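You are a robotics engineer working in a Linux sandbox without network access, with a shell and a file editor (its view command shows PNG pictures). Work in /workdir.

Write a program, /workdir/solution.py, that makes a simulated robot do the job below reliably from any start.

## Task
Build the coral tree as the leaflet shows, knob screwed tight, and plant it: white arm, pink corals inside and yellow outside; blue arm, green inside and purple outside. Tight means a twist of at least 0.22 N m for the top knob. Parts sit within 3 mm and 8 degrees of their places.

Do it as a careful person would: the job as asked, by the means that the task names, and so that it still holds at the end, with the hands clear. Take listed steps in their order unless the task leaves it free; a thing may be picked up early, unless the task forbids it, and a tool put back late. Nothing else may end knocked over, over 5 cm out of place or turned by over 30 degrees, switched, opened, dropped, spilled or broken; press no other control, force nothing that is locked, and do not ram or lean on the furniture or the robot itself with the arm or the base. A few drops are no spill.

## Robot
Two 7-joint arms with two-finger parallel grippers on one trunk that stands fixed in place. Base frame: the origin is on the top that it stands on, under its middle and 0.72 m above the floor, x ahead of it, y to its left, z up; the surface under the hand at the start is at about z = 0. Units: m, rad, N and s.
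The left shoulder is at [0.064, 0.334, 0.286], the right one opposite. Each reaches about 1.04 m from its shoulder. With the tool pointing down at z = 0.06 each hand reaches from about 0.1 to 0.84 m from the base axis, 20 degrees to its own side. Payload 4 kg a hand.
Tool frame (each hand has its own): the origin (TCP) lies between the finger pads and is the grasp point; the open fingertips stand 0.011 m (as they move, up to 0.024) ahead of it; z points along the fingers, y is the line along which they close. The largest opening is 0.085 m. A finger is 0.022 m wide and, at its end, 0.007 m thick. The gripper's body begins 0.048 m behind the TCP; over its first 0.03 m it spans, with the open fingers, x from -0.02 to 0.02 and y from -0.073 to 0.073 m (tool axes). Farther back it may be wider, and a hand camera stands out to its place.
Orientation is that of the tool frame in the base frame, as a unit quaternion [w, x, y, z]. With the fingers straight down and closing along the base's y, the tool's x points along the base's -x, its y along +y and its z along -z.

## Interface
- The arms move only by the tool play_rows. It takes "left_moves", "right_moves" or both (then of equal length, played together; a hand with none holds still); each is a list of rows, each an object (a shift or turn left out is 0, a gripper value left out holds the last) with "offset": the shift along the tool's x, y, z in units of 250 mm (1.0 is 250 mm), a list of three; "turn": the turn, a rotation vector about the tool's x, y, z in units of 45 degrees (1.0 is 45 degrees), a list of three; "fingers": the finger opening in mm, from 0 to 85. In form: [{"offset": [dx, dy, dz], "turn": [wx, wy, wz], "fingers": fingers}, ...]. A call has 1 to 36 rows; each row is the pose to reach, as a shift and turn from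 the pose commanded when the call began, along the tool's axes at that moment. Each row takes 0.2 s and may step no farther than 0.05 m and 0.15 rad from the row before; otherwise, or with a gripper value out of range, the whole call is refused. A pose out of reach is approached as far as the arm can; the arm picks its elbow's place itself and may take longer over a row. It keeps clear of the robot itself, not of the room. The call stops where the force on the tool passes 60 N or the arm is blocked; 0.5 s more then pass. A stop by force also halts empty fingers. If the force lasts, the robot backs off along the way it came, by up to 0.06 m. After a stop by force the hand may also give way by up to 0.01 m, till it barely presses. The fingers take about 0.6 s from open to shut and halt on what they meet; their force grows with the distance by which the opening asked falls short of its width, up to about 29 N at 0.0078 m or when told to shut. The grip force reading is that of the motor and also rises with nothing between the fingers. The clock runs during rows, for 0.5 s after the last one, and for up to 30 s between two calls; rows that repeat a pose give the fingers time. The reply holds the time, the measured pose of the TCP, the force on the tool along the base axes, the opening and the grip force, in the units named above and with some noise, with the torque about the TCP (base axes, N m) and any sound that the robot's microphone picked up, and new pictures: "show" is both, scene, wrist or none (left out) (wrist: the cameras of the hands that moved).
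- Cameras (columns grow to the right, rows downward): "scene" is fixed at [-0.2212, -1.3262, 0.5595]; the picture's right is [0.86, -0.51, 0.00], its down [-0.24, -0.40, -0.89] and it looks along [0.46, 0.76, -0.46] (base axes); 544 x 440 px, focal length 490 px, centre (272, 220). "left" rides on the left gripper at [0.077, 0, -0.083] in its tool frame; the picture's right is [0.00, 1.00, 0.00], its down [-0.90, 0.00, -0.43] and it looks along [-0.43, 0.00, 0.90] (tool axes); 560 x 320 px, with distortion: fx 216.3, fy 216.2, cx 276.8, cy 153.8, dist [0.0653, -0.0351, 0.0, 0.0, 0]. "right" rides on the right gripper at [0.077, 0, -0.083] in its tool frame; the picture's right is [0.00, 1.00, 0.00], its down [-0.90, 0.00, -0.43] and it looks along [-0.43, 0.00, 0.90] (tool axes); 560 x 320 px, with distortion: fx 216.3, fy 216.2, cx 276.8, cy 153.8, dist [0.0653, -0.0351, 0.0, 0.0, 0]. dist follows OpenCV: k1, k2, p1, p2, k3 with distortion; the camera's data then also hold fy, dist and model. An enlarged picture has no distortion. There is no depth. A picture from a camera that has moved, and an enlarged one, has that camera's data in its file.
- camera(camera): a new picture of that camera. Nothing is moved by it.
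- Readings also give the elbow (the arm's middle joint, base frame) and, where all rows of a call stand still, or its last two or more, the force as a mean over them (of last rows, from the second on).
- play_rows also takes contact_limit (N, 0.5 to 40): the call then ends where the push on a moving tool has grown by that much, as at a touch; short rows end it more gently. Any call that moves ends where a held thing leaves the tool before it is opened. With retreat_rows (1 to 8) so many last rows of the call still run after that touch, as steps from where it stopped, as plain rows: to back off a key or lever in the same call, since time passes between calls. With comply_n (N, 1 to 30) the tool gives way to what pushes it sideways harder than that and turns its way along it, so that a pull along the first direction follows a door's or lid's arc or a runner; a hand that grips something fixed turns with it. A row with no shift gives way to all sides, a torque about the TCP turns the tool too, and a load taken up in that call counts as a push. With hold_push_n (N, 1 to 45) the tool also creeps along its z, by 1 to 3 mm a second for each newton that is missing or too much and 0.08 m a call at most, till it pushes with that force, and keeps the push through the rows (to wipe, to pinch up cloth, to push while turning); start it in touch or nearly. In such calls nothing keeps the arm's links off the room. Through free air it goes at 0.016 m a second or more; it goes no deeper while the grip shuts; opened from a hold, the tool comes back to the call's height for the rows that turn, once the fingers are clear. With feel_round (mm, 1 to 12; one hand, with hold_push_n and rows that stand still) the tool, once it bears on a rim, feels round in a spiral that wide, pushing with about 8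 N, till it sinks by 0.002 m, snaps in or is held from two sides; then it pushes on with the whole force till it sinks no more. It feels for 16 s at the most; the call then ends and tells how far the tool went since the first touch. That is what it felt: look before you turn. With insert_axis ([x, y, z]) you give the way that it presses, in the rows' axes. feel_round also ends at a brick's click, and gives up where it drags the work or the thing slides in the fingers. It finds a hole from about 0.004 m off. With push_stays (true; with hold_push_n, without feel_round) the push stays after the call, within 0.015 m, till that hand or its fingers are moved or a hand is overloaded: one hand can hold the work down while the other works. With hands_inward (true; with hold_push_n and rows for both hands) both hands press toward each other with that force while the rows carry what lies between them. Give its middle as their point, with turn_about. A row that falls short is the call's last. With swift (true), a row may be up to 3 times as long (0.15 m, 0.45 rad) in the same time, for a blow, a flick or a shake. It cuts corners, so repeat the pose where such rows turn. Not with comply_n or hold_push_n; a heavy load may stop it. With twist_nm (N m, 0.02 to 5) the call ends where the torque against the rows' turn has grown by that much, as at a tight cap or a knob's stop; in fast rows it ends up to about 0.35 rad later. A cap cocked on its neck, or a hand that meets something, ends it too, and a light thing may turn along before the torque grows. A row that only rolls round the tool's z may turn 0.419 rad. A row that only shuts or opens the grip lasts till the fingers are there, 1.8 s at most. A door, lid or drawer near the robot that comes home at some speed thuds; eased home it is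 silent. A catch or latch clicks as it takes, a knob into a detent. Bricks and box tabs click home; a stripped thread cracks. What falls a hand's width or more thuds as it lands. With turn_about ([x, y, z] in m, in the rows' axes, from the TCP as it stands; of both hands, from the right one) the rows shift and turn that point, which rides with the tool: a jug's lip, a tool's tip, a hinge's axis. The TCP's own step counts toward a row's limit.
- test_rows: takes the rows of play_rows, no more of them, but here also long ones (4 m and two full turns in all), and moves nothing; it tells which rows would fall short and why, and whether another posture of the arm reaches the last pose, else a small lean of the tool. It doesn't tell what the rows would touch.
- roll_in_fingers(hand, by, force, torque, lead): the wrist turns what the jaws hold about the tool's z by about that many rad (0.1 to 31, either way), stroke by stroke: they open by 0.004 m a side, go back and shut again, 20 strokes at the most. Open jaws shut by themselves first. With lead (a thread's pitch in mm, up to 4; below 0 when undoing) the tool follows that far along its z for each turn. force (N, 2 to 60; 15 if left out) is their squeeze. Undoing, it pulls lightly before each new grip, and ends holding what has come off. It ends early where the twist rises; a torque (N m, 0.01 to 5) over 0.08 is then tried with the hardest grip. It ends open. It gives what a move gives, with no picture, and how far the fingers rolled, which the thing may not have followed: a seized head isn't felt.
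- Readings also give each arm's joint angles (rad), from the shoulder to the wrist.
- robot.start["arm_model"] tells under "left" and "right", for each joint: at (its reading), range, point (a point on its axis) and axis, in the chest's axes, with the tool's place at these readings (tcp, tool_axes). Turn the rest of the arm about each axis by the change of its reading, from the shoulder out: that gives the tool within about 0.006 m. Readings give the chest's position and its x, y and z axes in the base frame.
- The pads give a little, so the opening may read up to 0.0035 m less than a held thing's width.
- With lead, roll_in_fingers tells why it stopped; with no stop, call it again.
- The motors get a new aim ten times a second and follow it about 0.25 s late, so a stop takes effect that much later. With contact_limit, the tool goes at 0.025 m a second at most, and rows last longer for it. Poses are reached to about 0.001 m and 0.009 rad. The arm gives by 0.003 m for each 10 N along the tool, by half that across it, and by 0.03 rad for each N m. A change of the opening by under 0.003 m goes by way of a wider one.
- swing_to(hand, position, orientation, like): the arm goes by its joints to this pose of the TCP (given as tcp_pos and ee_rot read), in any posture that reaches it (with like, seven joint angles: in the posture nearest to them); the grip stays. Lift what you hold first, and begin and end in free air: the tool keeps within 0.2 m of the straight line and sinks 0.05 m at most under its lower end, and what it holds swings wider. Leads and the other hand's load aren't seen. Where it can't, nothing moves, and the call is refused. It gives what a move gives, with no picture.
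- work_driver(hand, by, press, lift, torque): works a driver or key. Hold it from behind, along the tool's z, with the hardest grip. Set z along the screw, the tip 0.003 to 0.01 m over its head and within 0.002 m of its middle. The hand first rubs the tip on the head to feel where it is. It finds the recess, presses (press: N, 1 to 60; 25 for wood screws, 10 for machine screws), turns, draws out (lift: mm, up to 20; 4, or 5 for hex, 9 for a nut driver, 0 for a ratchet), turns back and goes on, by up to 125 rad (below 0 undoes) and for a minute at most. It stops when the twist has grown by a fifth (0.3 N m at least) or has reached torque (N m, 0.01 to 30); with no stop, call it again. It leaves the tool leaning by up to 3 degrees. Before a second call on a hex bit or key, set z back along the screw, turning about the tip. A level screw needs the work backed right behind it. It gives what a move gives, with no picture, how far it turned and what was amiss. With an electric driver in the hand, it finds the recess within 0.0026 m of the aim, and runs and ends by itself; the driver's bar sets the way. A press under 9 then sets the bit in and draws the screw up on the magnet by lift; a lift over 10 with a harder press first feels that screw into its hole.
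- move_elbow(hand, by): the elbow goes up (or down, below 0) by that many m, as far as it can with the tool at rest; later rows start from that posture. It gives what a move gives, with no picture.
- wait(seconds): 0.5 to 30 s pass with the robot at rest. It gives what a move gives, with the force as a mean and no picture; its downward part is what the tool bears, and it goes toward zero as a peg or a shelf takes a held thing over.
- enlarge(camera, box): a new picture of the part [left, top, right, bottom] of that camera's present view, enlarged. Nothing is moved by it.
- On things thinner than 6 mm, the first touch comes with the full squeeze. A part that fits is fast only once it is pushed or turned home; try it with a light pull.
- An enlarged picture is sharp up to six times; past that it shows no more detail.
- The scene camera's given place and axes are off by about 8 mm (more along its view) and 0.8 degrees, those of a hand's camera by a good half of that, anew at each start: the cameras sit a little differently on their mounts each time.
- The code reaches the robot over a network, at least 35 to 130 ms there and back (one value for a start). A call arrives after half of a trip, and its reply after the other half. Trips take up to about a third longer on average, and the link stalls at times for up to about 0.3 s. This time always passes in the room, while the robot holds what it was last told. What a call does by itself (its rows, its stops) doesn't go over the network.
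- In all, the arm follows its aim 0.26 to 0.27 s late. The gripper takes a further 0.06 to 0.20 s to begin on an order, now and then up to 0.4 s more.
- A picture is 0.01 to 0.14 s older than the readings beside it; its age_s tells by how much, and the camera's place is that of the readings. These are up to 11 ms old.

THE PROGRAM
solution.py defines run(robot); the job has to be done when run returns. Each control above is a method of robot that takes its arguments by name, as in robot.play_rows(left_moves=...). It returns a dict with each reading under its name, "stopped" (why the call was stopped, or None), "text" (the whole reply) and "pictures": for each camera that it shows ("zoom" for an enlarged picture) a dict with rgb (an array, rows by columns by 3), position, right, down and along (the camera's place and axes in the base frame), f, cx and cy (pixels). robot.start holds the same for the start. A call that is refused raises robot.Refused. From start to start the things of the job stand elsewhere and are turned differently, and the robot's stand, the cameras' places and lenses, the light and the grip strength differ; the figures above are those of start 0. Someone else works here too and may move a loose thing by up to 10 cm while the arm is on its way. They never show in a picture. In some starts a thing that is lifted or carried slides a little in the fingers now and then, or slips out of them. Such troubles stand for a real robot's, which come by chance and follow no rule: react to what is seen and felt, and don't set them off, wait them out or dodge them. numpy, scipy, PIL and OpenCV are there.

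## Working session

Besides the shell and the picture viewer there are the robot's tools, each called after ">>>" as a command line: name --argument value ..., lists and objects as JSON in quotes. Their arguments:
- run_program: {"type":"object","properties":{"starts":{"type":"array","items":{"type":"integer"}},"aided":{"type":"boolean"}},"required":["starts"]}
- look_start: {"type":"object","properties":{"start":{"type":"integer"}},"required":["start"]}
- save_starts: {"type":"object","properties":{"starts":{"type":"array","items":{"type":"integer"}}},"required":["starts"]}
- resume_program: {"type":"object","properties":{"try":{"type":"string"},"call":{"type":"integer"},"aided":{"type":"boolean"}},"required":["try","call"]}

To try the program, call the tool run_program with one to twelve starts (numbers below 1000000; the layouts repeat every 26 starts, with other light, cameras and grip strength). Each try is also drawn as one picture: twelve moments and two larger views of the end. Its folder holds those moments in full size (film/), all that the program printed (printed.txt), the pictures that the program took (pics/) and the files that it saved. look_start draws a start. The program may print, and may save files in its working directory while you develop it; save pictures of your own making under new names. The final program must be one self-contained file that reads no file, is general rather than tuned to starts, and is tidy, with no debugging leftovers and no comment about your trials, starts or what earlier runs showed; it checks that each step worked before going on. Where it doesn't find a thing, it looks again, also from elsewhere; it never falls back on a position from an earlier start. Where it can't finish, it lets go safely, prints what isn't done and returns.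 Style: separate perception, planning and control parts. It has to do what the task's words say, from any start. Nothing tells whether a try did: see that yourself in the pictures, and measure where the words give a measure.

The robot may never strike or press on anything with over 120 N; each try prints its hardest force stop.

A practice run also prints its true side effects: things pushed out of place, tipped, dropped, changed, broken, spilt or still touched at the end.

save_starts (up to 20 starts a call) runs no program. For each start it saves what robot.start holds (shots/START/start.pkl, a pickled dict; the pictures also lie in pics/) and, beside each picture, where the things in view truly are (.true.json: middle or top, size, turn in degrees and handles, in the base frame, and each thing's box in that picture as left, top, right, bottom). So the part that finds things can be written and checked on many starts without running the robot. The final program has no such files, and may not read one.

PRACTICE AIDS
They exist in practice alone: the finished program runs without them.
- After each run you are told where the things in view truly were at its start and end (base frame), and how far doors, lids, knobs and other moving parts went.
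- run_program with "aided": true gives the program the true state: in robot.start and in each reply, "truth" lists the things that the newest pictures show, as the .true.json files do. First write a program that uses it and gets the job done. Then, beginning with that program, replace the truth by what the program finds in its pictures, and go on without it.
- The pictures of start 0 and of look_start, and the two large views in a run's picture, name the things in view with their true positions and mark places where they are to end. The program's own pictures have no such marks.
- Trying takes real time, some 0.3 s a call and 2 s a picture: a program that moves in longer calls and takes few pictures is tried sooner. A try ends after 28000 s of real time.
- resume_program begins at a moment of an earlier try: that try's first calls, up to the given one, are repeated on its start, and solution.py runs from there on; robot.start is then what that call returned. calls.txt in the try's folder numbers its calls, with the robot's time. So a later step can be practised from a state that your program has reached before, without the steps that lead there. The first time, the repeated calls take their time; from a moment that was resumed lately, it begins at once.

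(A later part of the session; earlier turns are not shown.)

```bash
cd /workdir && cat src/2_kit.py && cat src/6_control.py
```

```text
# ======================================================================================
# The kit, the leaflet's steps and the shape of the robot
# ======================================================================================


@dataclass(eq=False)
class Contour:
    """A convex shape whose outline shows in a picture: one of its cues is higher inside than outside."""
    corners: np.ndarray
    cues: str                       # names, parted by spaces
    facing: np.ndarray = None       # set for a flat shape, which is seen from this side only
    is_hole: bool = False


@dataclass(eq=False)
class Kind:
    """A kind of thing. Its frame lies in the middle of its body's underside, x along the long side."""
    name: str
    size: tuple                     # of the body, which is what the fingers hold
    colour: str
    contours: list
    fits: int = 2                   # in how many turns about z it fits its seat; 0 for any
    is_round: bool = False
    extras: list = field(default_factory=list)      # solids besides the body
    peg: float = 0.0                # length of the peg under the body

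    def __post_init__(self):
        self.solids = [slab(*self.size[:2], 0, self.size[2], is_round=self.is_round)] + self.extras
        self.middle = Z * self.size[2] / 2
        self.corners = np.vstack([solid.corners() for solid in self.solids])
        self.grip_floor = 0.0018 if self.size[2] < 0.02 else max(0.005, self.size[2] - 0.028)
        self.radius = max(np.linalg.norm(c.corners - self.middle, axis=1).max() for c in self.contours)


def through_holes(height, square=True, round_at=(), radius=0.0055, colour="dark"):
    holes = []
    for z, facing in ((height, Z), (0.0, -Z)):
        shapes = [rectangle(0.021, 0.021, z)] * square + [ring(radius, z, x) for x in round_at]
        holes += [Contour(shape, "warm" if colour == "blue" else "dark", facing, is_hole=True) for shape in shapes]
    return holes


def bright_part(name, size, colour, fits, round_at=(), is_round=False):
    """A part whose top face stands out from its shaded sides."""
    faces = [Contour(ring(size[0] / 2, z, corners=36) if is_round else rectangle(*size[:2], z), colour, facing)
             for z, facing in ((size[2], Z), (0.0, -Z))]
    return Kind(name, size, colour, faces + through_holes(size[2], True, round_at, colour=colour), fits, is_round)


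def dark_part(name, size, fits, holes, bevel=0.0003):
    """A part of which the silhouette stands out: it is darker or bluer than its shadow."""
    corners = np.vstack([rectangle(size[0] - 2 * bevel, size[1] - 2 * bevel, z) for z in (bevel, size[2] - bevel)])
    return Kind(name, size, "dark", [Contour(corners, "dark slate")] + holes, fits)


@lru_cache(None)
def close_up(kind):
    """The kind as it shows between the fingers: with both its faces and its silhouette, against any background."""
    faces = [contour for contour in kind.contours if not contour.is_hole]
    if faces[0].facing is not None:
        more = [Contour(np.vstack([face.corners for face in faces]), kind.colour + " white dark")]
    else:
        more = [Contour(faces[0].corners[4:], "white dark", Z)] * (kind.colour == "dark")
    return replace(kind, contours=kind.contours + more)


@lru_cache(None)
def peg_hole(colour):
    """The mouth of a hole for a coral's peg in a face of that colour."""
    return Kind("hole", (0.011, 0.011, 0.0), colour, through_holes(0.0, False, (0.0,), colour=colour)[:1], 0, True)


def coral(colour, height):
    """A coloured crown on a grey disc with a peg. Its frame lies level with the tray's top when it stands there."""
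    disc = Contour(np.vstack([ring(0.0137, 0.002), ring(0.0137, 0.012)]), "white")
    peg = Contour(np.vstack([ring(0.0048, 0.002), ring(0.0048, -0.013), ring(0.0035, -0.016)]), "white")
    return Kind(colour + " coral", (0.028, 0.028, 0.008), colour, [disc, peg], 0, True,
                [cylinder(0.027, 0.010, height), cylinder(0.010, -0.016, 0)], peg=0.016)


def rests(kind):
    """The poses in which the kind can lie on a level face: upright, and for a stocky one on its side."""
    is_stocky = kind.size[2] > 0.8 * kind.size[0]
    return [np.eye(4)] + [shift(z=kind.size[0] / 2) @ turn(Y * np.pi / 2)] * is_stocky


PLATE_TOP, POST_TOP, STUD_TOP, PIN_TOP = 0.012, 0.168, 0.185, 0.033
PINS = [(x, y) for x in (-0.072, 0.072) for y in (-0.016, 0.016)]
TRAY_HOLES = [shift(x, y, 0.022) for x in (-0.081, -0.027, 0.027, 0.081) for y in (-0.028, 0.028)]

STAND = Kind("stand", (0.22, 0.13, PLATE_TOP), "slate",
             [Contour(rectangle(0.219, 0.129, PLATE_TOP - 0.0003), "slate", Z),
              Contour(np.vstack([ring(0.004, POST_TOP), ring(0.004, STUD_TOP - 0.001)]), "white")],
             extras=[slab(0.02, 0.02, 0, POST_TOP), cylinder(0.009, POST_TOP, STUD_TOP)]
             + [cylinder(0.009, 0, PIN_TOP, x, y) for x, y in PINS])
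TRAY = dark_part("tray", (0.22, 0.11, 0.022), 2, [], 0.0008)
WEIGHT = dark_part("ballast weight", (0.06, 0.048, 0.016), 2, through_holes(0.016, False, (-0.016, 0.016), 0.005), 0.0005)
SHORT_COLLAR = dark_part("short collar", (0.03, 0.03, 0.025), 4, through_holes(0.025))
LONG_COLLAR = bright_part("long collar", (0.03, 0.03, 0.05), "white", 4)
WHITE_ARM = bright_part("white arm", (0.31, 0.036, 0.012), "white", 2, (-0.13, -0.08, 0.08, 0.13))
BLUE_ARM = bright_part("blue arm", (0.26, 0.036, 0.012), "blue", 2, (-0.11, -0.06, 0.06, 0.11))
TAG = bright_part("number tag", (0.048, 0.048, 0.008), "yellow", 4, is_round=True)
KNOB = Kind("top knob", (0.036, 0.036, 0.035), "orange",
            [Contour(np.vstack([ring(0.0177, 0.0), ring(0.0177, 0.026), ring(0.011, 0.035)]), "orange")], 0, True)
PINK, GREEN, YELLOW, PURPLE = coral("pink", 0.038), coral("green", 0.030), coral("yellow", 0.053), coral("purple", 0.045)
ARMS, CORALS = (WHITE_ARM, BLUE_ARM), (PINK, GREEN, YELLOW, PURPLE)

LEAFLET_WIDTH, LEAFLET_SLOPE = 0.42, 62 * DEGREE
THREAD_LENGTH, THREAD_PITCH = 0.005, 0.001
TIGHT = 0.22


@dataclass(eq=False)
class Step:
    """A step of the leaflet: a part sinks by `depth` into its seat, which is given in the frame of its base."""
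    kind: Kind
    base: Kind
    seat: np.ndarray
    depth: float


def leaflet_steps():
    steps = [Step(WEIGHT, STAND, on_table(x, 0, 90 * DEGREE, PLATE_TOP), PIN_TOP - PLATE_TOP) for x in (-0.072, 0.072)]
    height = PLATE_TOP
    for kind, yaw in ((LONG_COLLAR, 0), (WHITE_ARM, 0), (LONG_COLLAR, 0), (BLUE_ARM, 90), (SHORT_COLLAR, 0), (TAG, 0)):
        steps.append(Step(kind, STAND, on_table(0, 0, yaw * DEGREE, height), STUD_TOP - height))
        height += kind.size[2]
    steps.append(Step(KNOB, STAND, shift(z=height + THREAD_LENGTH), STUD_TOP - height - THREAD_LENGTH))
    for kind, base, x in ((PINK, WHITE_ARM, 0.08), (YELLOW, WHITE_ARM, 0.13),
                          (GREEN, BLUE_ARM, 0.06), (PURPLE, BLUE_ARM, 0.11)):
        steps += [Step(kind, base, shift(side * x, 0, base.size[2]), kind.peg) for side in (-1, 1)]
    return steps


STEPS = leaflet_steps()
KIT = [STAND, TRAY] + [step.kind for step in STEPS]

CAMERA_MOUNT = shift(0.077, 0, -0.0827) @ turn(Y * -25.5 * DEGREE) @ turn(Z * 90 * DEGREE)
TRUNK = [cylinder(0.11, 0, 0.1), block((-0.12, 0.08), (-0.03, 0.03), (0, 0.105)), rod((0, 0, 0.1), (-0.2, 0, 0.85), 0.06)]


def fingertip(opening):
    """How far the fingertips stand ahead of the TCP: they move on an arc."""
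    return 0.05715 * np.sqrt(1 - ((opening / 2 - 0.0052) / 0.05715) ** 2) - 0.0327


def hand_shape(opening):
    """The hand in the tool frame, as three lists of solids: fingers, knuckles, and all behind them."""
    half, tip = opening / 2, fingertip(opening)
    fingers, knuckles = [], []
    for side in (-1, 1):
        fingers += [block((-0.011, 0.011), side * np.add(half, (0, 0.007)), (tip - 0.038, tip)),
                    block((-0.009, 0.009), side * np.add(half, (0.005, 0.0145)), (tip - 0.038, tip - 0.008))]
        knuckles += [block((-0.019, 0.019), side * np.add(half, (0, 0.034)), (tip - 0.054, tip - 0.036)),
                     block((-0.020, 0.020), (side * 0.3 * half, side * min(half + 0.046, 0.075)), (-0.056, tip - 0.050))]
    behind = [block((-0.020, 0.020), (-0.073, 0.073), (-0.100, -0.048)),        # body
              block((-0.055, -0.031), (-0.013, 0.013), (-0.126, -0.084)),       # cable socket
              block((0.067, 0.102), (-0.014, 0.014), (-0.119, -0.083)),         # hand camera
              block((0.036, 0.072), (-0.010, 0.010), (-0.128, -0.098)),         # its stalk
              block((0.038, 0.081), (-0.047, 0.047), (-0.178, -0.142)),         # housing on the wrist
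              cylinder(0.080, -0.150, -0.086)]                                  # coupling
    return fingers, knuckles, behind


class Kinematics:
    """An arm whose shoulder axes meet, as do those of its wrist; with all joints at zero it points straight up."""

    def __init__(self, model, chest):
        placed, points, axes = chest, [], []
        for reading, point, axis in zip(model["at"], model["point"], np.array(model["axis"])):
            points.append(apply(placed, point))
            axes.append(placed[:3, :3] @ axis)
            placed = placed @ frame(point) @ turn(-reading * axis) @ inverse(frame(point))
        tool = placed @ frame(model["tcp"], np.transpose(model["tool_axes"]))
        self.signs = np.sign(np.sum(axes, axis=1))
        self.shoulder = np.r_[points[0][:2], points[1][2]]
        self.lengths = np.diff([points[1][2], points[3][2], points[5][2], tool[2, 3]])
        self.flange = frame(rotation=tool[:3, :3])
        self.low, self.high = np.transpose(model["range"])
        self.column = cylinder(0.115, 0, self.shoulder[2] + 0.14, *self.shoulder[:2])

    def forward(self, joints):
        """The places of the elbow and the wrist, and the tool's pose."""
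        a = self.signs * joints
        pose, places = frame(self.shoulder), []
        for k, length in enumerate(self.lengths):
            pose = pose @ turn(Z * a[2 * k]) @ turn(Y * a[2 * k + 1]) @ shift(z=length)
            places.append(pose[:3, 3])
        return places[0], places[1], pose @ turn(Z * a[6]) @ self.flange

    def wrist(self, tool):
        return tool[:3, 3] - self.lengths[2] * tool[:3, 2]

    def solve(self, tool, near=None):
        """The joint angles that give this pose with the elbow up, or None; `near` keeps the wrist from flipping."""
        upper, fore, _ = self.lengths
        x, y, z = self.wrist(tool) - self.shoulder
        bend = (x * x + y * y + z * z - upper ** 2 - fore ** 2) / (2 * upper * fore)
        if abs(bend) > 0.95:
            return None
        swing, elbow = math.atan2(y, x), math.acos(bend)
        lift = math.atan2(math.hypot(x, y), z) - math.atan2(fore * math.sin(elbow), upper + fore * bend)
        rest = (turn(Z * swing) @ turn(Y * (lift + elbow))).T @ tool @ self.flange.T
        side = math.copysign(1, rest[0, 2] if near is None else
                             rest[0, 2] * math.cos(near[4]) + rest[1, 2] * math.sin(self.signs[4] * near[4]))
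        return self.signs * (swing, lift, 0, elbow, math.atan2(side * rest[1, 2], side * rest[0, 2]),
                             side * math.acos(max(-1, min(1, rest[2, 2]))),
                             math.atan2(side * rest[2, 1], -side * rest[2, 0]))

    def strain(self, joints):
        """A cost that rises near the joints' ends."""
        if joints is None:
            return math.inf
        left = np.minimum(joints - self.low, self.high - joints)
        left[3] = min(left[3], joints[3] - 0.3)
        return math.inf if left.min() < 0.03 else float((np.maximum(1 - left / 0.25, 0) ** 2).sum())

    def links(self, joints):
        """The column, the upper arm and the forearm as solids."""
        elbow, wrist, tool = self.forward(joints)
        ends = np.vstack([np.linspace(self.shoulder, elbow, 4), wrist, apply(tool, -0.15 * Z)])
        return [self.column] + [rod(a, b, 0.1) for a, b in zip(ends, ends[1:])]


# ======================================================================================
# Control
# ======================================================================================

ROW_TIME, MOST_ROWS, WIDE_OPEN = 0.2, 36, 0.085
CAREFUL, CREEPING = 0.025, 0.01     # speeds where a touch is possible, and where it is likely
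SLIDE = 0.012                       # a load may have slid down by this much in the fingers


class Mishap(Exception):
    """Something did not go as planned; the step may be tried again."""


class Arm:
    """One arm with its hand and camera.

    The place that comes with a picture is truer than the joints' reading of the tool, so the poses
    that go in and out are corrected by the difference last seen between the two.
    """

    def __init__(self, robot, side):
        start = robot.start
        self.robot, self.side = robot, side
        self.kinematics = Kinematics(start["arm_model"][side],
                                     frame(start["chest position"], np.transpose(start["chest axes"])))
        self.camera, self.lens = Camera(), start["pictures"][side]
        self.load = self.in_hand = None
        self.is_parked = False
        self.bias = np.zeros(6)
        self.read(start)
        self.aim = self.reading

    @property
    def price(self):
        """What it costs to bring this arm to work."""
        return 1.0 * self.is_parked + 1.0 * (not self.camera.is_calibrated)

    @property
    def pose(self):
        return self.biased(self.reading, self.bias)

    @staticmethod
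    def biased(pose, bias):
        return frame(pose[:3, 3] + bias[:3], (turn(bias[3:]) @ pose)[:3, :3])

    def read(self, reply):
        def value(name):
            return np.array(reply[f"{self.side}_{name}"], float)

        self.reading = frame(value("tcp_pos"), Rotation.from_quat(np.roll(value("ee_rot"), -1)).as_matrix())
        self.joints, self.torque, self.opening = value("joint angles"), value("torque"), float(value("opening"))
        if self.load:
            self.load.pose = self.pose @ self.in_hand
        return reply["stopped"]

    def check_grip(self, stopped):
        """Notes the load as lost if the fingers close on nothing."""
        if self.load and (self.opening < self.load.kind.size[1] - 0.005 or "left the tool" in (stopped or "")):
            thing, self.load = self.load, None
            thing.lose()
            self.set_fingers(thing.kind.size[1] + RELEASE)
            raise Mishap(f"the {thing.kind.name} has slipped out of the fingers")

    def play(self, steps, opening=None, **options):
        """Plays rows, each a shift and rotation vector from the present aim. Gives why they stopped, or None."""
        rows = [{"offset": list(step[:3] / 0.25), "turn": list(step[3:] / (45 * DEGREE))} for step in steps]
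        if opening is not None:
            rows = [{**row, "fingers": 1000 * min(opening, WIDE_OPEN)} for row in rows]
        stopped = self.read(self.robot.play_rows(**{self.side + "_moves": rows}, **options))
        done, whole = step_between(self.aim, self.reading), steps[-1]
        weights = whole * (1, 1, 1, 0.01, 0.01, 0.01)
        self.aim = self.aim @ twist(whole * (done @ weights / (whole @ weights + 1e-12) if stopped else 1))
        if distance(self.aim, self.reading) > 0.006 or angle(self.aim, self.reading) > 0.05:
            stopped = stopped or "the arm fell short"
        if stopped and "on the row's line" not in stopped:
            self.aim = self.reading
        self.check_grip(stopped)
        return stopped

    def move(self, goal, speed=0.2, **options):
        """Goes straight to the goal and eases in. Gives why it stopped on the way, or None."""
        while True:
            step = step_between(self.aim, self.biased(goal, -self.bias))
            n = math.ceil(max(np.linalg.norm(step[:3]) / (speed * ROW_TIME), np.linalg.norm(step[3:]) / 0.13, 1))
            shares = np.r_[np.arange(1, n), [n - 0.3] * bool(speed > 0.03), n] / n
            stopped = self.play([step * share for share in shares[:MOST_ROWS]], **options)
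            if stopped or len(shares) <= MOST_ROWS:
                return stopped

    def go(self, goal, speed=0.2):
        """A straight move through free air."""
        stopped = self.move(goal, speed)
        if stopped:
            raise Mishap(stopped)

    def swing(self, posture):
        """Goes to that posture by the joints. Gives whether the robot found a way."""
        aim = self.biased(self.kinematics.forward(posture)[2], -self.bias)
        quaternion = np.roll(Rotation.from_matrix(aim[:3, :3]).as_quat(), 1)
        try:
            stopped = self.read(self.robot.swing_to(hand=self.side, position=list(aim[:3, 3]), orientation=list(quaternion),
                                                    like=list(posture)))
        except self.robot.Refused:
            return False
        self.aim = self.reading if stopped else aim
        self.check_grip(stopped)
        if stopped:
            raise Mishap(stopped)
        return True

    def swing_in_stages(self, posture):
        """Like swing, but divides a swing that the robot will not make in one."""
        return self.swing(posture) or all(self.swing(stage) for stage in np.linspace(self.joints, posture, 4)[1:])

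    def feel(self):
        """Presses the load on the rim that it has met and feels round for the way in."""
        self.play([np.zeros(6)] * 2, hold_push_n=8, feel_round=4, insert_axis=list(-self.aim[2, :3]))
        self.aim = frame(self.reading[:3, 3], self.aim[:3, :3])

    def insert(self, goal, depth):
        """Lowers the load to the goal, through an opening `depth` above it.

        Gives whether it is in, and whether it had to feel its way, which may drag the work along.
        """
        def gap():
            return self.pose[2, 3] - goal[2, 3]

        home, has_felt = min(0.6 * depth or SLIDE, SLIDE), False
        for _ in range(3):
            for height, speed in ((depth + SLIDE, CAREFUL), (depth - 0.026, CREEPING), (SLIDE, CAREFUL), (0.0003, CREEPING)):
                if 0 < height < gap() and self.move(shift(z=height) @ goal, speed, contact_limit=8):
                    break
            before = gap()
            if not home < before < depth + SLIDE:
                break
            self.feel()
            goal, has_felt = frame((*self.pose[:2, 3], goal[2, 3]), goal[:3, :3]), True
            if not home < gap() < before - 0.002:
                break
        return gap() < home, has_felt

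    def rise(self, by):
        """Goes straight up, gently at first."""
        start = self.biased(self.aim, self.bias)
        self.move(shift(z=0.02) @ start, 0.05)
        self.move(shift(z=max(by, 0.02)) @ start, 0.15)

    def put_down(self):
        """Lowers the load on to whatever is under it and lets go."""
        thing = self.load
        self.move(shift(z=-min(solid.low[2] for solid in thing.solids)) @ self.pose, CAREFUL, contact_limit=3)
        self.load = None
        thing.lose()
        self.set_fingers(self.opening + RELEASE)
        self.rise(0.08)

    def screw_tight(self, torque):
        """Turns what is between the fingers down its thread. Gives whether it then withstands that torque."""
        rolled = 0.0
        for _ in range(8):
            reply = self.robot.roll_in_fingers(hand=self.side, by=31, lead=1000 * THREAD_PITCH, torque=torque)
            stopped = self.read(reply)
            self.aim, rolled = self.reading, rolled + reply["fingers rolled"]
            if stopped and (self.withstands(torque) or self.withstands(torque)):
                return rolled > 2 * np.pi * 0.6 * THREAD_LENGTH / THREAD_PITCH
        return False

    def withstands(self, torque):
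        """Grips hard, turns a little and lets go. Gives whether the twist grew by that torque."""
        opening = self.opening
        self.set_fingers(0.0)
        stopped = self.play([np.r_[0, 0, 0, 0, 0, 0.003 * k] for k in range(1, 25)], twist_nm=torque)
        self.set_fingers(opening)
        return "torque" in (stopped or "")

    def set_fingers(self, opening):
        self.play([np.zeros(6)], opening)

    def photograph(self, points=None):
        """A view that is enlarged to show these points; without any, the widest view."""
        height, width = self.lens["rgb"].shape[:2]
        size = np.array([width, height])
        low, high = np.zeros(2), size
        if points is not None:
            local = apply(inverse(self.pose @ CAMERA_MOUNT @ twist(self.camera.error)), points)
            pixels = (self.lens["cx"], self.lens["cy"]) + self.lens["f"] * local[:, :2] / np.maximum(local[:, 2:], 0.01)
            pixels = np.clip(pixels, 0, size)
            half = size * max(min(1.2 * (np.ptp(pixels, axis=0) / size).max(), 1), 0.3) / 2
            middle = np.clip((pixels.min(0) + pixels.max(0)) / 2, half, size - half)
            low, high = middle - half, middle + half
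        picture = self.robot.enlarge(camera=self.side, box=[round(edge) for edge in (*low, *high)])["pictures"]["zoom"]
        tool = camera_place(picture) @ inverse(CAMERA_MOUNT)
        self.bias = np.r_[tool[:3, 3] - self.reading[:3, 3], rotation_vector(tool @ inverse(self.reading))]
        fingers, knuckles, _ = hand_shape(self.opening)
        own = [solid.moved(tool) for solid in fingers + knuckles] + self.kinematics.links(self.joints)[1:4]
        return View(picture, self.camera, tool, own)
```

```bash
cd /workdir && cat src/5_planning.py
```

```text
# ======================================================================================
# Planning
# ======================================================================================

AMPLE = 0.015       # more clearance than this counts for nothing
RELEASE = 0.012     # the fingers open by this much to let go
EASY = 3.5          # a plan that costs less than this is taken without a look at roundabout ones
TILTS = (0, 12, -12, 22, -22, 30, -30, 38, -38, 48, -48, -53, 62, 70, 90, -90)
UPWARD = np.vstack([Z, ring(0.6, 0.8, corners=8), ring(0.98, 0.2, corners=8)])


@dataclass(eq=False)
class Grip:
    tool: np.ndarray        # in the frame of the thing
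    width: float
    cost: float


@dataclass(eq=False)
class Seat:
    """Where a thing is to go: it fits there in that many turns about z, and sinks by `depth` on the way."""
    place: np.ndarray       # in the frame of the base, if there is one
    turns: int
    depth: float = 0.0
    base: Thing = None
    rest: np.ndarray = field(default_factory=lambda: np.eye(4))

    @property
    def pose(self):
        return self.base.pose @ self.place if self.base else self.place

    @property
    def ways(self):
        return [turn(Z * 2 * np.pi * k / self.turns) @ self.rest for k in range(self.turns)]


@dataclass(eq=False)
class Pick:
    grasp: np.ndarray
    hover: np.ndarray
    opening: float
    cost: float


@dataclass(eq=False)
class Transfer:
    arm: "Arm"
    thing: Thing
    grip: Grip
    pick: Pick
    seat: Seat
    turned: np.ndarray      # the thing's pose in the frame of the seat
    cost: float             # with that of the transfers that have to follow

    @property
    def outcome(self):
        return {self.thing: self.seat.pose @ self.turned}


@lru_cache(None)
def grips(kind):
    """The ways to hold the kind's body between the pads, best first."""
    found = []
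    for yaw in np.arange(0, 360, 15 if kind.is_round else 90):
        length, width = kind.size[:2] if yaw % 180 == 0 else kind.size[1::-1]
        if width > 0.065:
            continue
        pad = np.array(list(itertools.product(np.linspace(-0.011, 0.011, 23), [0], np.linspace(-0.036, 0, 37))))
        for tilt in TILTS:
            axes = pointing_down(0, tilt * DEGREE)
            points = apply(axes, pad + Z * fingertip(width))
            height = kind.grip_floor - points[:, 2].min()
            middle = points[points[:, 2] + height < kind.size[2], 0].mean()
            offsets = (0, 0.03, -0.03, 0.045, -0.045, 0.065, -0.065) if length > 0.1 else (0,)
            if abs(tilt) > 45:      # fit for a thing on its side: the fingertips stay clear of what it lies on
                middle -= math.copysign(max(0, (np.sign(tilt) * (middle - points[:, 0])).max() + 0.0025 - length / 2), tilt)
            for offset in offsets:
                cost = min(abs(tilt) / (60 if kind.size[2] > 0.03 else 32), 2) ** 2 + (5 * offset / length) ** 2
                cost += 0.3 * (kind.peg and tilt > 0)       # the coral then hides its hole from the camera
                found.append(Grip(turn(Z * yaw * DEGREE) @ shift(offset - middle, 0, height) @ axes, width, cost))
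    return sorted(found, key=lambda grip: grip.cost)


def grips_from_above(thing):
    """Those grips that have the fingers point downward and close on the level."""
    return [grip for grip in grips(thing.kind)
            if thing.pose[2] @ grip.tool[:, 2] < -0.25 and abs(thing.pose[2] @ grip.tool[:, 1]) < 0.2]


def sphere_cloud(solids, margin):
    return np.vstack([solid.spheres() for solid in solids]) + (0, 0, 0, margin)


@lru_cache(None)
def hand_spheres(millimetres):
    return [sphere_cloud(solids, margin)
            for solids, margin in zip(hand_shape(millimetres / 1000), (0.0005, 0.003, 0.007))]


@lru_cache(None)
def load_spheres(kind):
    return sphere_cloud(kind.solids, 0.0)


class Room:
    """Solids to keep clear of. As much as `leeway` of the usual margins may be used up."""

    def __init__(self, solids, leeway):
        self.planes = np.array([solid.planes for solid in solids]).reshape(-1, 10, 4)
        self.low = np.array([solid.low for solid in solids]).reshape(-1, 3)
        self.high = np.array([solid.high for solid in solids]).reshape(-1, 3)
        self.leeway = leeway

    def slack(self, spheres, pose=np.eye(4), margin=0.0):
        """The least gap, beyond the margin, between these spheres and the solids."""
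        centres = apply(pose, spheres[:, :3]).astype(np.float32)
        reach = spheres[:, 3].max() + margin + AMPLE
        near = self.planes[((self.low < centres.max(0) + reach) & (self.high > centres.min(0) - reach)).all(1)]
        if not len(near):
            return AMPLE
        return min(AMPLE, ((near[..., :3] @ centres.T + near[..., 3:]).max(1) - spheres[:, 3]).min() - margin + self.leeway)

    def hand_cost(self, poses, opening, margin=0.0):
        """A cost that rises as the hand comes near anything on its way through the poses; endless if it touches."""
        fingers, *others = hand_spheres(round(opening * 1000))
        least = AMPLE
        for pose in poses:
            least = min([least] + [self.slack(spheres, pose, margin) for spheres in others])
            if least < 0 or self.slack(fingers, pose, margin) < 0:
                return math.inf
        return (1 - least / AMPLE) ** 2

    def load_passes(self, kind, poses, margin):
        return all(self.slack(load_spheres(kind), pose, margin) >= 0 for pose in poses)

    def links_pass(self, kinematics, joints):
        elbow, wrist, tool = kinematics.forward(joints)
        centres = np.vstack([np.linspace(elbow, wrist, 9), np.linspace(wrist, apply(tool, -0.19 * Z), 4)])
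        return self.slack(np.insert(centres, 3, 0.06, axis=1)) >= 0


def reach_cost(kinematics, poses):
    """The worst strain on the joints on the way through the poses."""
    worst, joints = 0.0, None
    for pose in poses:
        before, joints = joints, kinematics.solve(pose, joints)
        worst = max(worst, kinematics.strain(joints))
        if worst == math.inf:
            break
        if before is not None and abs(joints - before).max() > 0.3:
            worst = math.inf if abs(joints - before).max() > 2 else max(worst, 2.0)
    return worst


def way_cost(arm, room, poses, opening):
    """The cost of a straight way that leads from free air in to the work."""
    cost = reach_cost(arm.kinematics, poses)
    if cost < math.inf:
        cost += room.hand_cost(poses[::-1], opening)
    if cost < math.inf and room.links_pass(arm.kinematics, arm.kinematics.solve(poses[-1])):
        return cost
    return math.inf


def bends(poses):
    """The first and the last of these evenly spaced poses, and those at which their way bends."""
    return [pose for k, pose in enumerate(poses)
            if k in (0, len(poses) - 1) or not np.allclose(poses[k - 1] + poses[k + 1], 2 * pose)]


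def joint_travel(a, b):
    return float(abs(a - b) @ (0.1, 0.1, 0.0, 0.1, 0.05, 0.05, 0.05))


def above_seat(pose, seat):
    return shift(z=max(seat.depth + 0.035, 0.06)) @ pose


class Planner:
    def __init__(self, scene, arms):
        self.scene, self.arms = scene, arms
        self.failed = []        # transfers that went wrong; grips like theirs are shunned
        self.leeway = 0.0       # raised for a transfer that cannot be made with the usual margins

    def room(self, arm, without=()):
        """What this arm has to keep clear of while the other one is parked."""
        solids = self.scene.obstacles(without) + [arm.kinematics.column]
        for other in self.arms:
            if other is not arm:
                pose = self.parking_pose(other)
                solids += other.kinematics.links(other.kinematics.solve(pose)) + [cylinder(0.2, -0.18, 0.02).moved(pose)]
        return Room(solids, self.leeway)

    @staticmethod
    def parking_pose(arm):
        x, y, _ = arm.kinematics.shoulder
        return on_table(x, y, math.copysign(65 * DEGREE, y)) @ shift(0.28, 0, 0.45) @ pointing_down(np.pi)

    def pick(self, arm, room, thing, grip):
        """The best way in to take the thing with this grip, or None."""
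        pose, grasp = thing.pose, thing.pose @ grip.tool
        if arm.kinematics.strain(arm.kinematics.solve(grasp)) == math.inf:
            return None
        ways = [(Z, 0.0)] + [(-grasp[:3, 2], 0.5)] * bool(grasp[2, 2] > -0.97 and not thing.kind.peg)
        for (away, way_price), (gap, gap_price) in itertools.product(ways, ((0.011, 0.0), (0.007, 0.3), (0.004, 1.0))):
            hover = frame(0.08 * away) @ grasp
            way, opening = straight(hover, grasp), grip.width + 2 * gap
            cost = way_cost(arm, room, way, opening)
            if cost < math.inf:
                cost += room.hand_cost([grasp], grip.width) + min(room.hand_cost([shift(z=0.06) @ hover], opening), 1.5)
            if cost < math.inf and room.load_passes(
                    thing.kind, [frame(p[:3, 3] - grasp[:3, 3]) @ pose for p in way[:-1]], -0.006):
                cost += sum(max(0, 2.5 - 4 * angle(grasp, plan.pick.grasp @ turn(Z * by))) for by in (0, np.pi)
                            for plan in self.failed if plan.thing is thing and distance(grasp, plan.pick.grasp) < 0.02)
                return Pick(grasp, hover, opening, cost + way_price + gap_price)
        return None

    def can_pick(self, thing):
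        rooms = {arm: self.room(arm, [thing]) for arm in self.arms}
        return any(self.pick(arm, rooms[arm], thing, grip) for grip in grips_from_above(thing) for arm in self.arms)

    def put_cost(self, arm, room, tool, grip, seat):
        if arm.kinematics.strain(arm.kinematics.solve(tool)) == math.inf:
            return math.inf
        return way_cost(arm, room, straight(above_seat(tool, seat), tool), grip.width + RELEASE)

    def put(self, arm, seat):
        """The best turn in which the thing that the arm holds can be put into the seat, or None."""
        room, grip = self.room(arm), Grip(inverse(arm.in_hand), arm.opening, 0.0)
        best, limit = None, math.inf
        for turned in seat.ways:
            tool = seat.pose @ turned @ grip.tool
            cost = self.put_cost(arm, room, tool, grip, seat)
            if cost < limit:
                cost += 2 * joint_travel(arm.joints, arm.kinematics.solve(tool))
            if cost < limit:
                best, limit = turned, cost
        return best

    def transfer(self, thing, seat, limit=math.inf):
        """The best way to bring the thing to the seat with one grip, or None if none costs less than the limit."""
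        best = None
        for arm in sorted(self.arms, key=lambda a: a.price):
            room, known = self.room(arm, [thing]), {}
            for grip in grips_from_above(thing):
                if arm.price + grip.cost >= limit:
                    break
                if thing.kind is KNOB and seat.base and grip.tool[2, 2] > -0.999:
                    continue
                puts = []
                for turned in seat.ways:
                    tool = seat.pose @ turned @ grip.tool
                    key = (tool + 2).round(4).tobytes()
                    if key not in known:
                        known[key] = self.put_cost(arm, room, tool, grip, seat), arm.kinematics.solve(tool)
                    if arm.price + grip.cost + known[key][0] < limit:
                        puts.append((turned, *known[key]))
                pick = puts and self.pick(arm, room, thing, grip)
                if not pick:
                    continue
                at_pick = arm.kinematics.solve(pick.hover)
                for turned, put_cost, at_put in puts:
                    cost = (arm.price + grip.cost + pick.cost + put_cost
                            + joint_travel(arm.joints, at_pick) + joint_travel(at_pick, at_put))
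                    if cost < limit:
                        best, limit = Transfer(arm, thing, grip, pick, seat, turned, cost), cost
        return best

    def via_free_place(self, thing, then, limit, later=None):
        """The best transfer of the thing to a free place, given the plan that `then(limit)` makes afterwards.

        `later` tells where other things will be by that time.
        """
        best, later = None, later or {}
        for stop in self.free_places(thing, later)[:14] if self.can_pick(thing) else ():
            first = self.transfer(thing, stop, limit - 0.5)
            if first:
                with self.scene.supposing({**later, **first.outcome}):
                    second = then(limit - 0.5 - first.cost)
                if second:
                    first.cost += second.cost + 0.5
                    best, limit = first, first.cost - 0.3
        return best

    def relay(self, thing, seat, limit=math.inf, later=None):
        """The first of two transfers that bring the thing to the seat, or None."""
        return self.via_free_place(thing, lambda rest: self.transfer(thing, seat, rest), limit, later)

    def make_way(self, thing, seat, limit=math.inf):
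        """A transfer of another part that stands in the way, or None."""
        def then(rest):
            return self.transfer(thing, seat, rest) or (rest == math.inf and self.relay(thing, seat))

        def nearness(other):
            return min(distance(other.pose, thing.pose), distance(other.pose, seat.pose))

        parts = [other for other in self.scene.standing([thing]) if other.state == "loose" and other.kind not in (STAND, TRAY)]
        for other in sorted(parts, key=nearness)[:4]:
            with self.scene.supposing({other: shift(z=-1)}):
                helps = then(limit - 1)
            plan = helps and self.via_free_place(other, then, limit)
            if plan:
                return plan
        return None

    def next_transfer(self, things, seat):
        """The first transfer of the best way to get one of the things to the seat, or None."""
        best = None
        for way in (self.transfer, self.relay, self.make_way):
            for thing in things:
                best = way(thing, seat, best.cost if best else math.inf) or best
            if best and best.cost < EASY:
                break
        return best

    def seat(self, step):
        base = self.scene.all(step.base)[0]
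        return Seat(step.seat, step.kind.fits or 24, step.depth, base)

    def open_steps(self):
        """The steps that are still to be done, in their order."""
        return [step for step in STEPS if all(distance(thing.pose, self.seat(step).pose) > 0.02
                                              for thing in self.scene.all(step.kind, "fitted"))]

    def plan(self, step):
        """The next transfer toward getting this step done, or None."""
        for leeway in (0.0, 0.003):
            self.leeway = leeway
            plan = step.kind is WHITE_ARM and self.forestall([each for each in self.open_steps() if each.base is STAND])
            plan = plan or self.next_transfer(self.scene.all(step.kind, "loose"), self.seat(step))
            if plan:
                return plan
        return None

    def forestall(self, steps):
        """A transfer that takes a part out of where the tree will close in on it during these steps, or None."""
        later = {}
        for step in steps:
            seat = self.seat(step)
            thing = next(thing for thing in self.scene.all(step.kind, "loose") if thing not in later)
            if any(solid.gap(thing.middle) < 0.15 for other in later for solid in Thing(other.kind, later[other]).solids):
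                with self.scene.supposing(later):
                    plan = self.transfer(thing, seat, EASY) or self.next_transfer([thing], seat)
                early = (not plan or plan.cost > EASY) and self.relay(thing, seat, plan.cost - 0.5 if plan else math.inf, later)
                if early:
                    return early
            later[thing] = seat.pose
        return None

    def free_places(self, thing, later):
        """Seats for a short stop, those with most room and in easy reach first."""
        tray = self.scene.all(TRAY)[0]
        holes = [Seat(hole, 24, thing.kind.peg, tray) for hole in self.scene.free_holes(tray, thing) if thing.kind.peg]
        as_it_lies = frame(-thing.middle * (1, 1, 0) - Z * thing.solids[0].low[2]) @ thing.pose
        ways_up = [np.eye(4)] * (not thing.kind.peg) + [as_it_lies] * thing.is_toppled
        ys = np.arange(self.scene.span[0] + 0.06, self.scene.span[1] - 0.1, 0.02)
        places = np.array(list(itertools.product(np.arange(0.1, 0.5, 0.02), ys, [0.0])))
        solids = self.scene.obstacles([thing])[1:] + self.scene.fixtures
        solids += [solid for other in later for solid in Thing(other.kind, later[other]).solids]
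        room = np.min([solid.gap(places + Z * max(solid.low[2], 0)) for solid in solids], axis=0) - thing.kind.radius
        out = np.min([np.linalg.norm((places - arm.kinematics.shoulder)[:, :2], axis=1) for arm in self.arms], axis=0)
        merit = np.minimum(room, 0.05) + 0.5 * np.minimum(out, 0.3) - 0.03 * np.linalg.norm(places - thing.middle, axis=1)
        chosen = []
        for k in np.argsort(-merit):
            if room[k] > 0.012 and all(np.linalg.norm(places[k] - other) > 0.06 for other in chosen):
                chosen.append(places[k])
        return holes + [Seat(frame(place), 24, rest=rest) for place in chosen for rest in ways_up]

    @staticmethod
    def passage_cost(arm, room, poses, margin=0.0):
        """The cost of taking the hand, as it is and with its load, through these poses."""
        if arm.load and not room.load_passes(arm.load.kind, [pose @ arm.in_hand for pose in poses], margin):
            return math.inf
        return room.hand_cost(poses, arm.opening, margin)

    def ladder(self, arm, room, pose):
        """Poses that lead step by step from this one up into open air."""
        def cost(way):
            after = frame(0.04 * way) @ rungs[-1]
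            joints = arm.kinematics.solve(after)
            if joints is None or not room.links_pass(arm.kinematics, joints):
                return math.inf
            return (arm.kinematics.strain(joints) + 1.5 * (1 - way[2])
                    + min(self.passage_cost(arm, room, straight(rungs[-1], after)[1:]), 5)
                    + self.passage_cost(arm, room, straight(rungs[-1], after)[1:], -0.003)
                    + min(self.passage_cost(arm, room, [after], 0.015), 1))

        rungs = [pose]
        while rungs[-1][2, 3] < 0.44 and len(rungs) < 14:
            way = Z if cost(Z) < 0.3 else min(UPWARD, key=cost)
            if cost(way) == math.inf:
                break
            rungs.append(frame(0.04 * way) @ rungs[-1])
        return rungs

    def route(self, arm, goal, floor=0.0):
        """The lowest clear way to the goal, or None: poses to climb, postures to swing and poses to sink through."""
        room, kinematics = self.room(arm), arm.kinematics

        @lru_cache(None)
        def is_clear(first, last):
            postures = np.linspace(first, last, 3 + int(abs(np.subtract(last, first)).max() / 0.06))[1:-1]
            return (self.passage_cost(arm, room, [kinematics.forward(joints)[2] for joints in postures], 0.018) < math.inf
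                    and all(room.links_pass(kinematics, joints) for joints in postures[::2]))

        ladders = [self.ladder(arm, room, pose) for pose in (arm.pose, goal)]
        ends = [[rungs[:k + 1] for k, rung in enumerate(rungs) if rung[2, 3] > floor or rung is rungs[-1]] for rungs in ladders]
        pairs = sorted(itertools.product(*ends), key=lambda pair: len(pair[0]) + len(pair[1]))
        aloft = kinematics.solve(shift(0.38, kinematics.shoulder[1], 0.45) @ pointing_down(np.pi))
        for rolls, (up, down) in itertools.product(("on the way", "first", "last", "aloft"), pairs):
            first, last = arm.joints if len(up) == 1 else kinematics.solve(up[-1]), kinematics.solve(down[-1])
            if last is None:
                continue
            at = {"first": first, "last": last, "aloft": aloft}.get(rolls)
            between = [] if at is None else [(*at[:6], first[6]), (*at[:6], last[6])]
            postures = list(dict.fromkeys([tuple(first), *between, tuple(last)]))
            if all(is_clear(a, b) for a, b in zip(postures, postures[1:])):
                return bends(up), np.array(postures[1:]), bends(down)[::-1]
        return None

    def viewpoint(self, arm, point, away, facing=None, slant=0.0):
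        """A pose from which the camera looks down on the point from that far, and its cost; or (None, inf).

        `facing` is the hand's preferred turn about the vertical, `slant` that of the line of sight from it.
        """
        room, solids = self.room(arm), self.scene.blockers()
        solids = [solid for solid in solids if solid.gap(point) > 0.01] + [a.kinematics.column for a in self.arms]
        sights = np.vstack([Z] + [ring(math.sin(a * DEGREE), math.cos(a * DEGREE), corners=8) for a in (14, 28, 42)])
        options = []
        for yaw, tilt in itertools.product(range(0, 360, 30), (25, 5)):
            axes = pointing_down(yaw * DEGREE, tilt * DEGREE)
            askew = 0 if facing is None else 1 - math.cos(yaw * DEGREE - facing)
            for sight in sights:
                pose = frame(point + away * sight) @ axes @ frame(-CAMERA_MOUNT[:3, 3])
                x, y, z = apply(inverse(pose @ CAMERA_MOUNT), point)
                joints = arm.kinematics.solve(pose)
                strain = arm.kinematics.strain(joints)
                if strain < math.inf and abs(x) < 0.75 * z and -0.45 * z < y < 0.3 * z:
                    cost = 3 * (math.acos(sight[2]) - slant) ** 2 + 2 * (y / z) ** 2 + joint_travel(arm.joints, joints)
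                    options.append((cost + strain + askew, pose, joints))
        for cost, pose, joints in sorted(options, key=lambda option: option[0]):
            eye = apply(pose, CAMERA_MOUNT[:3, 3])
            if (self.passage_cost(arm, room, [pose], 0.025) < math.inf and room.links_pass(arm.kinematics, joints)
                    and not hidden(eye, point[None], solids, 0.008)[0]):
                return pose, cost
        return None, math.inf
```

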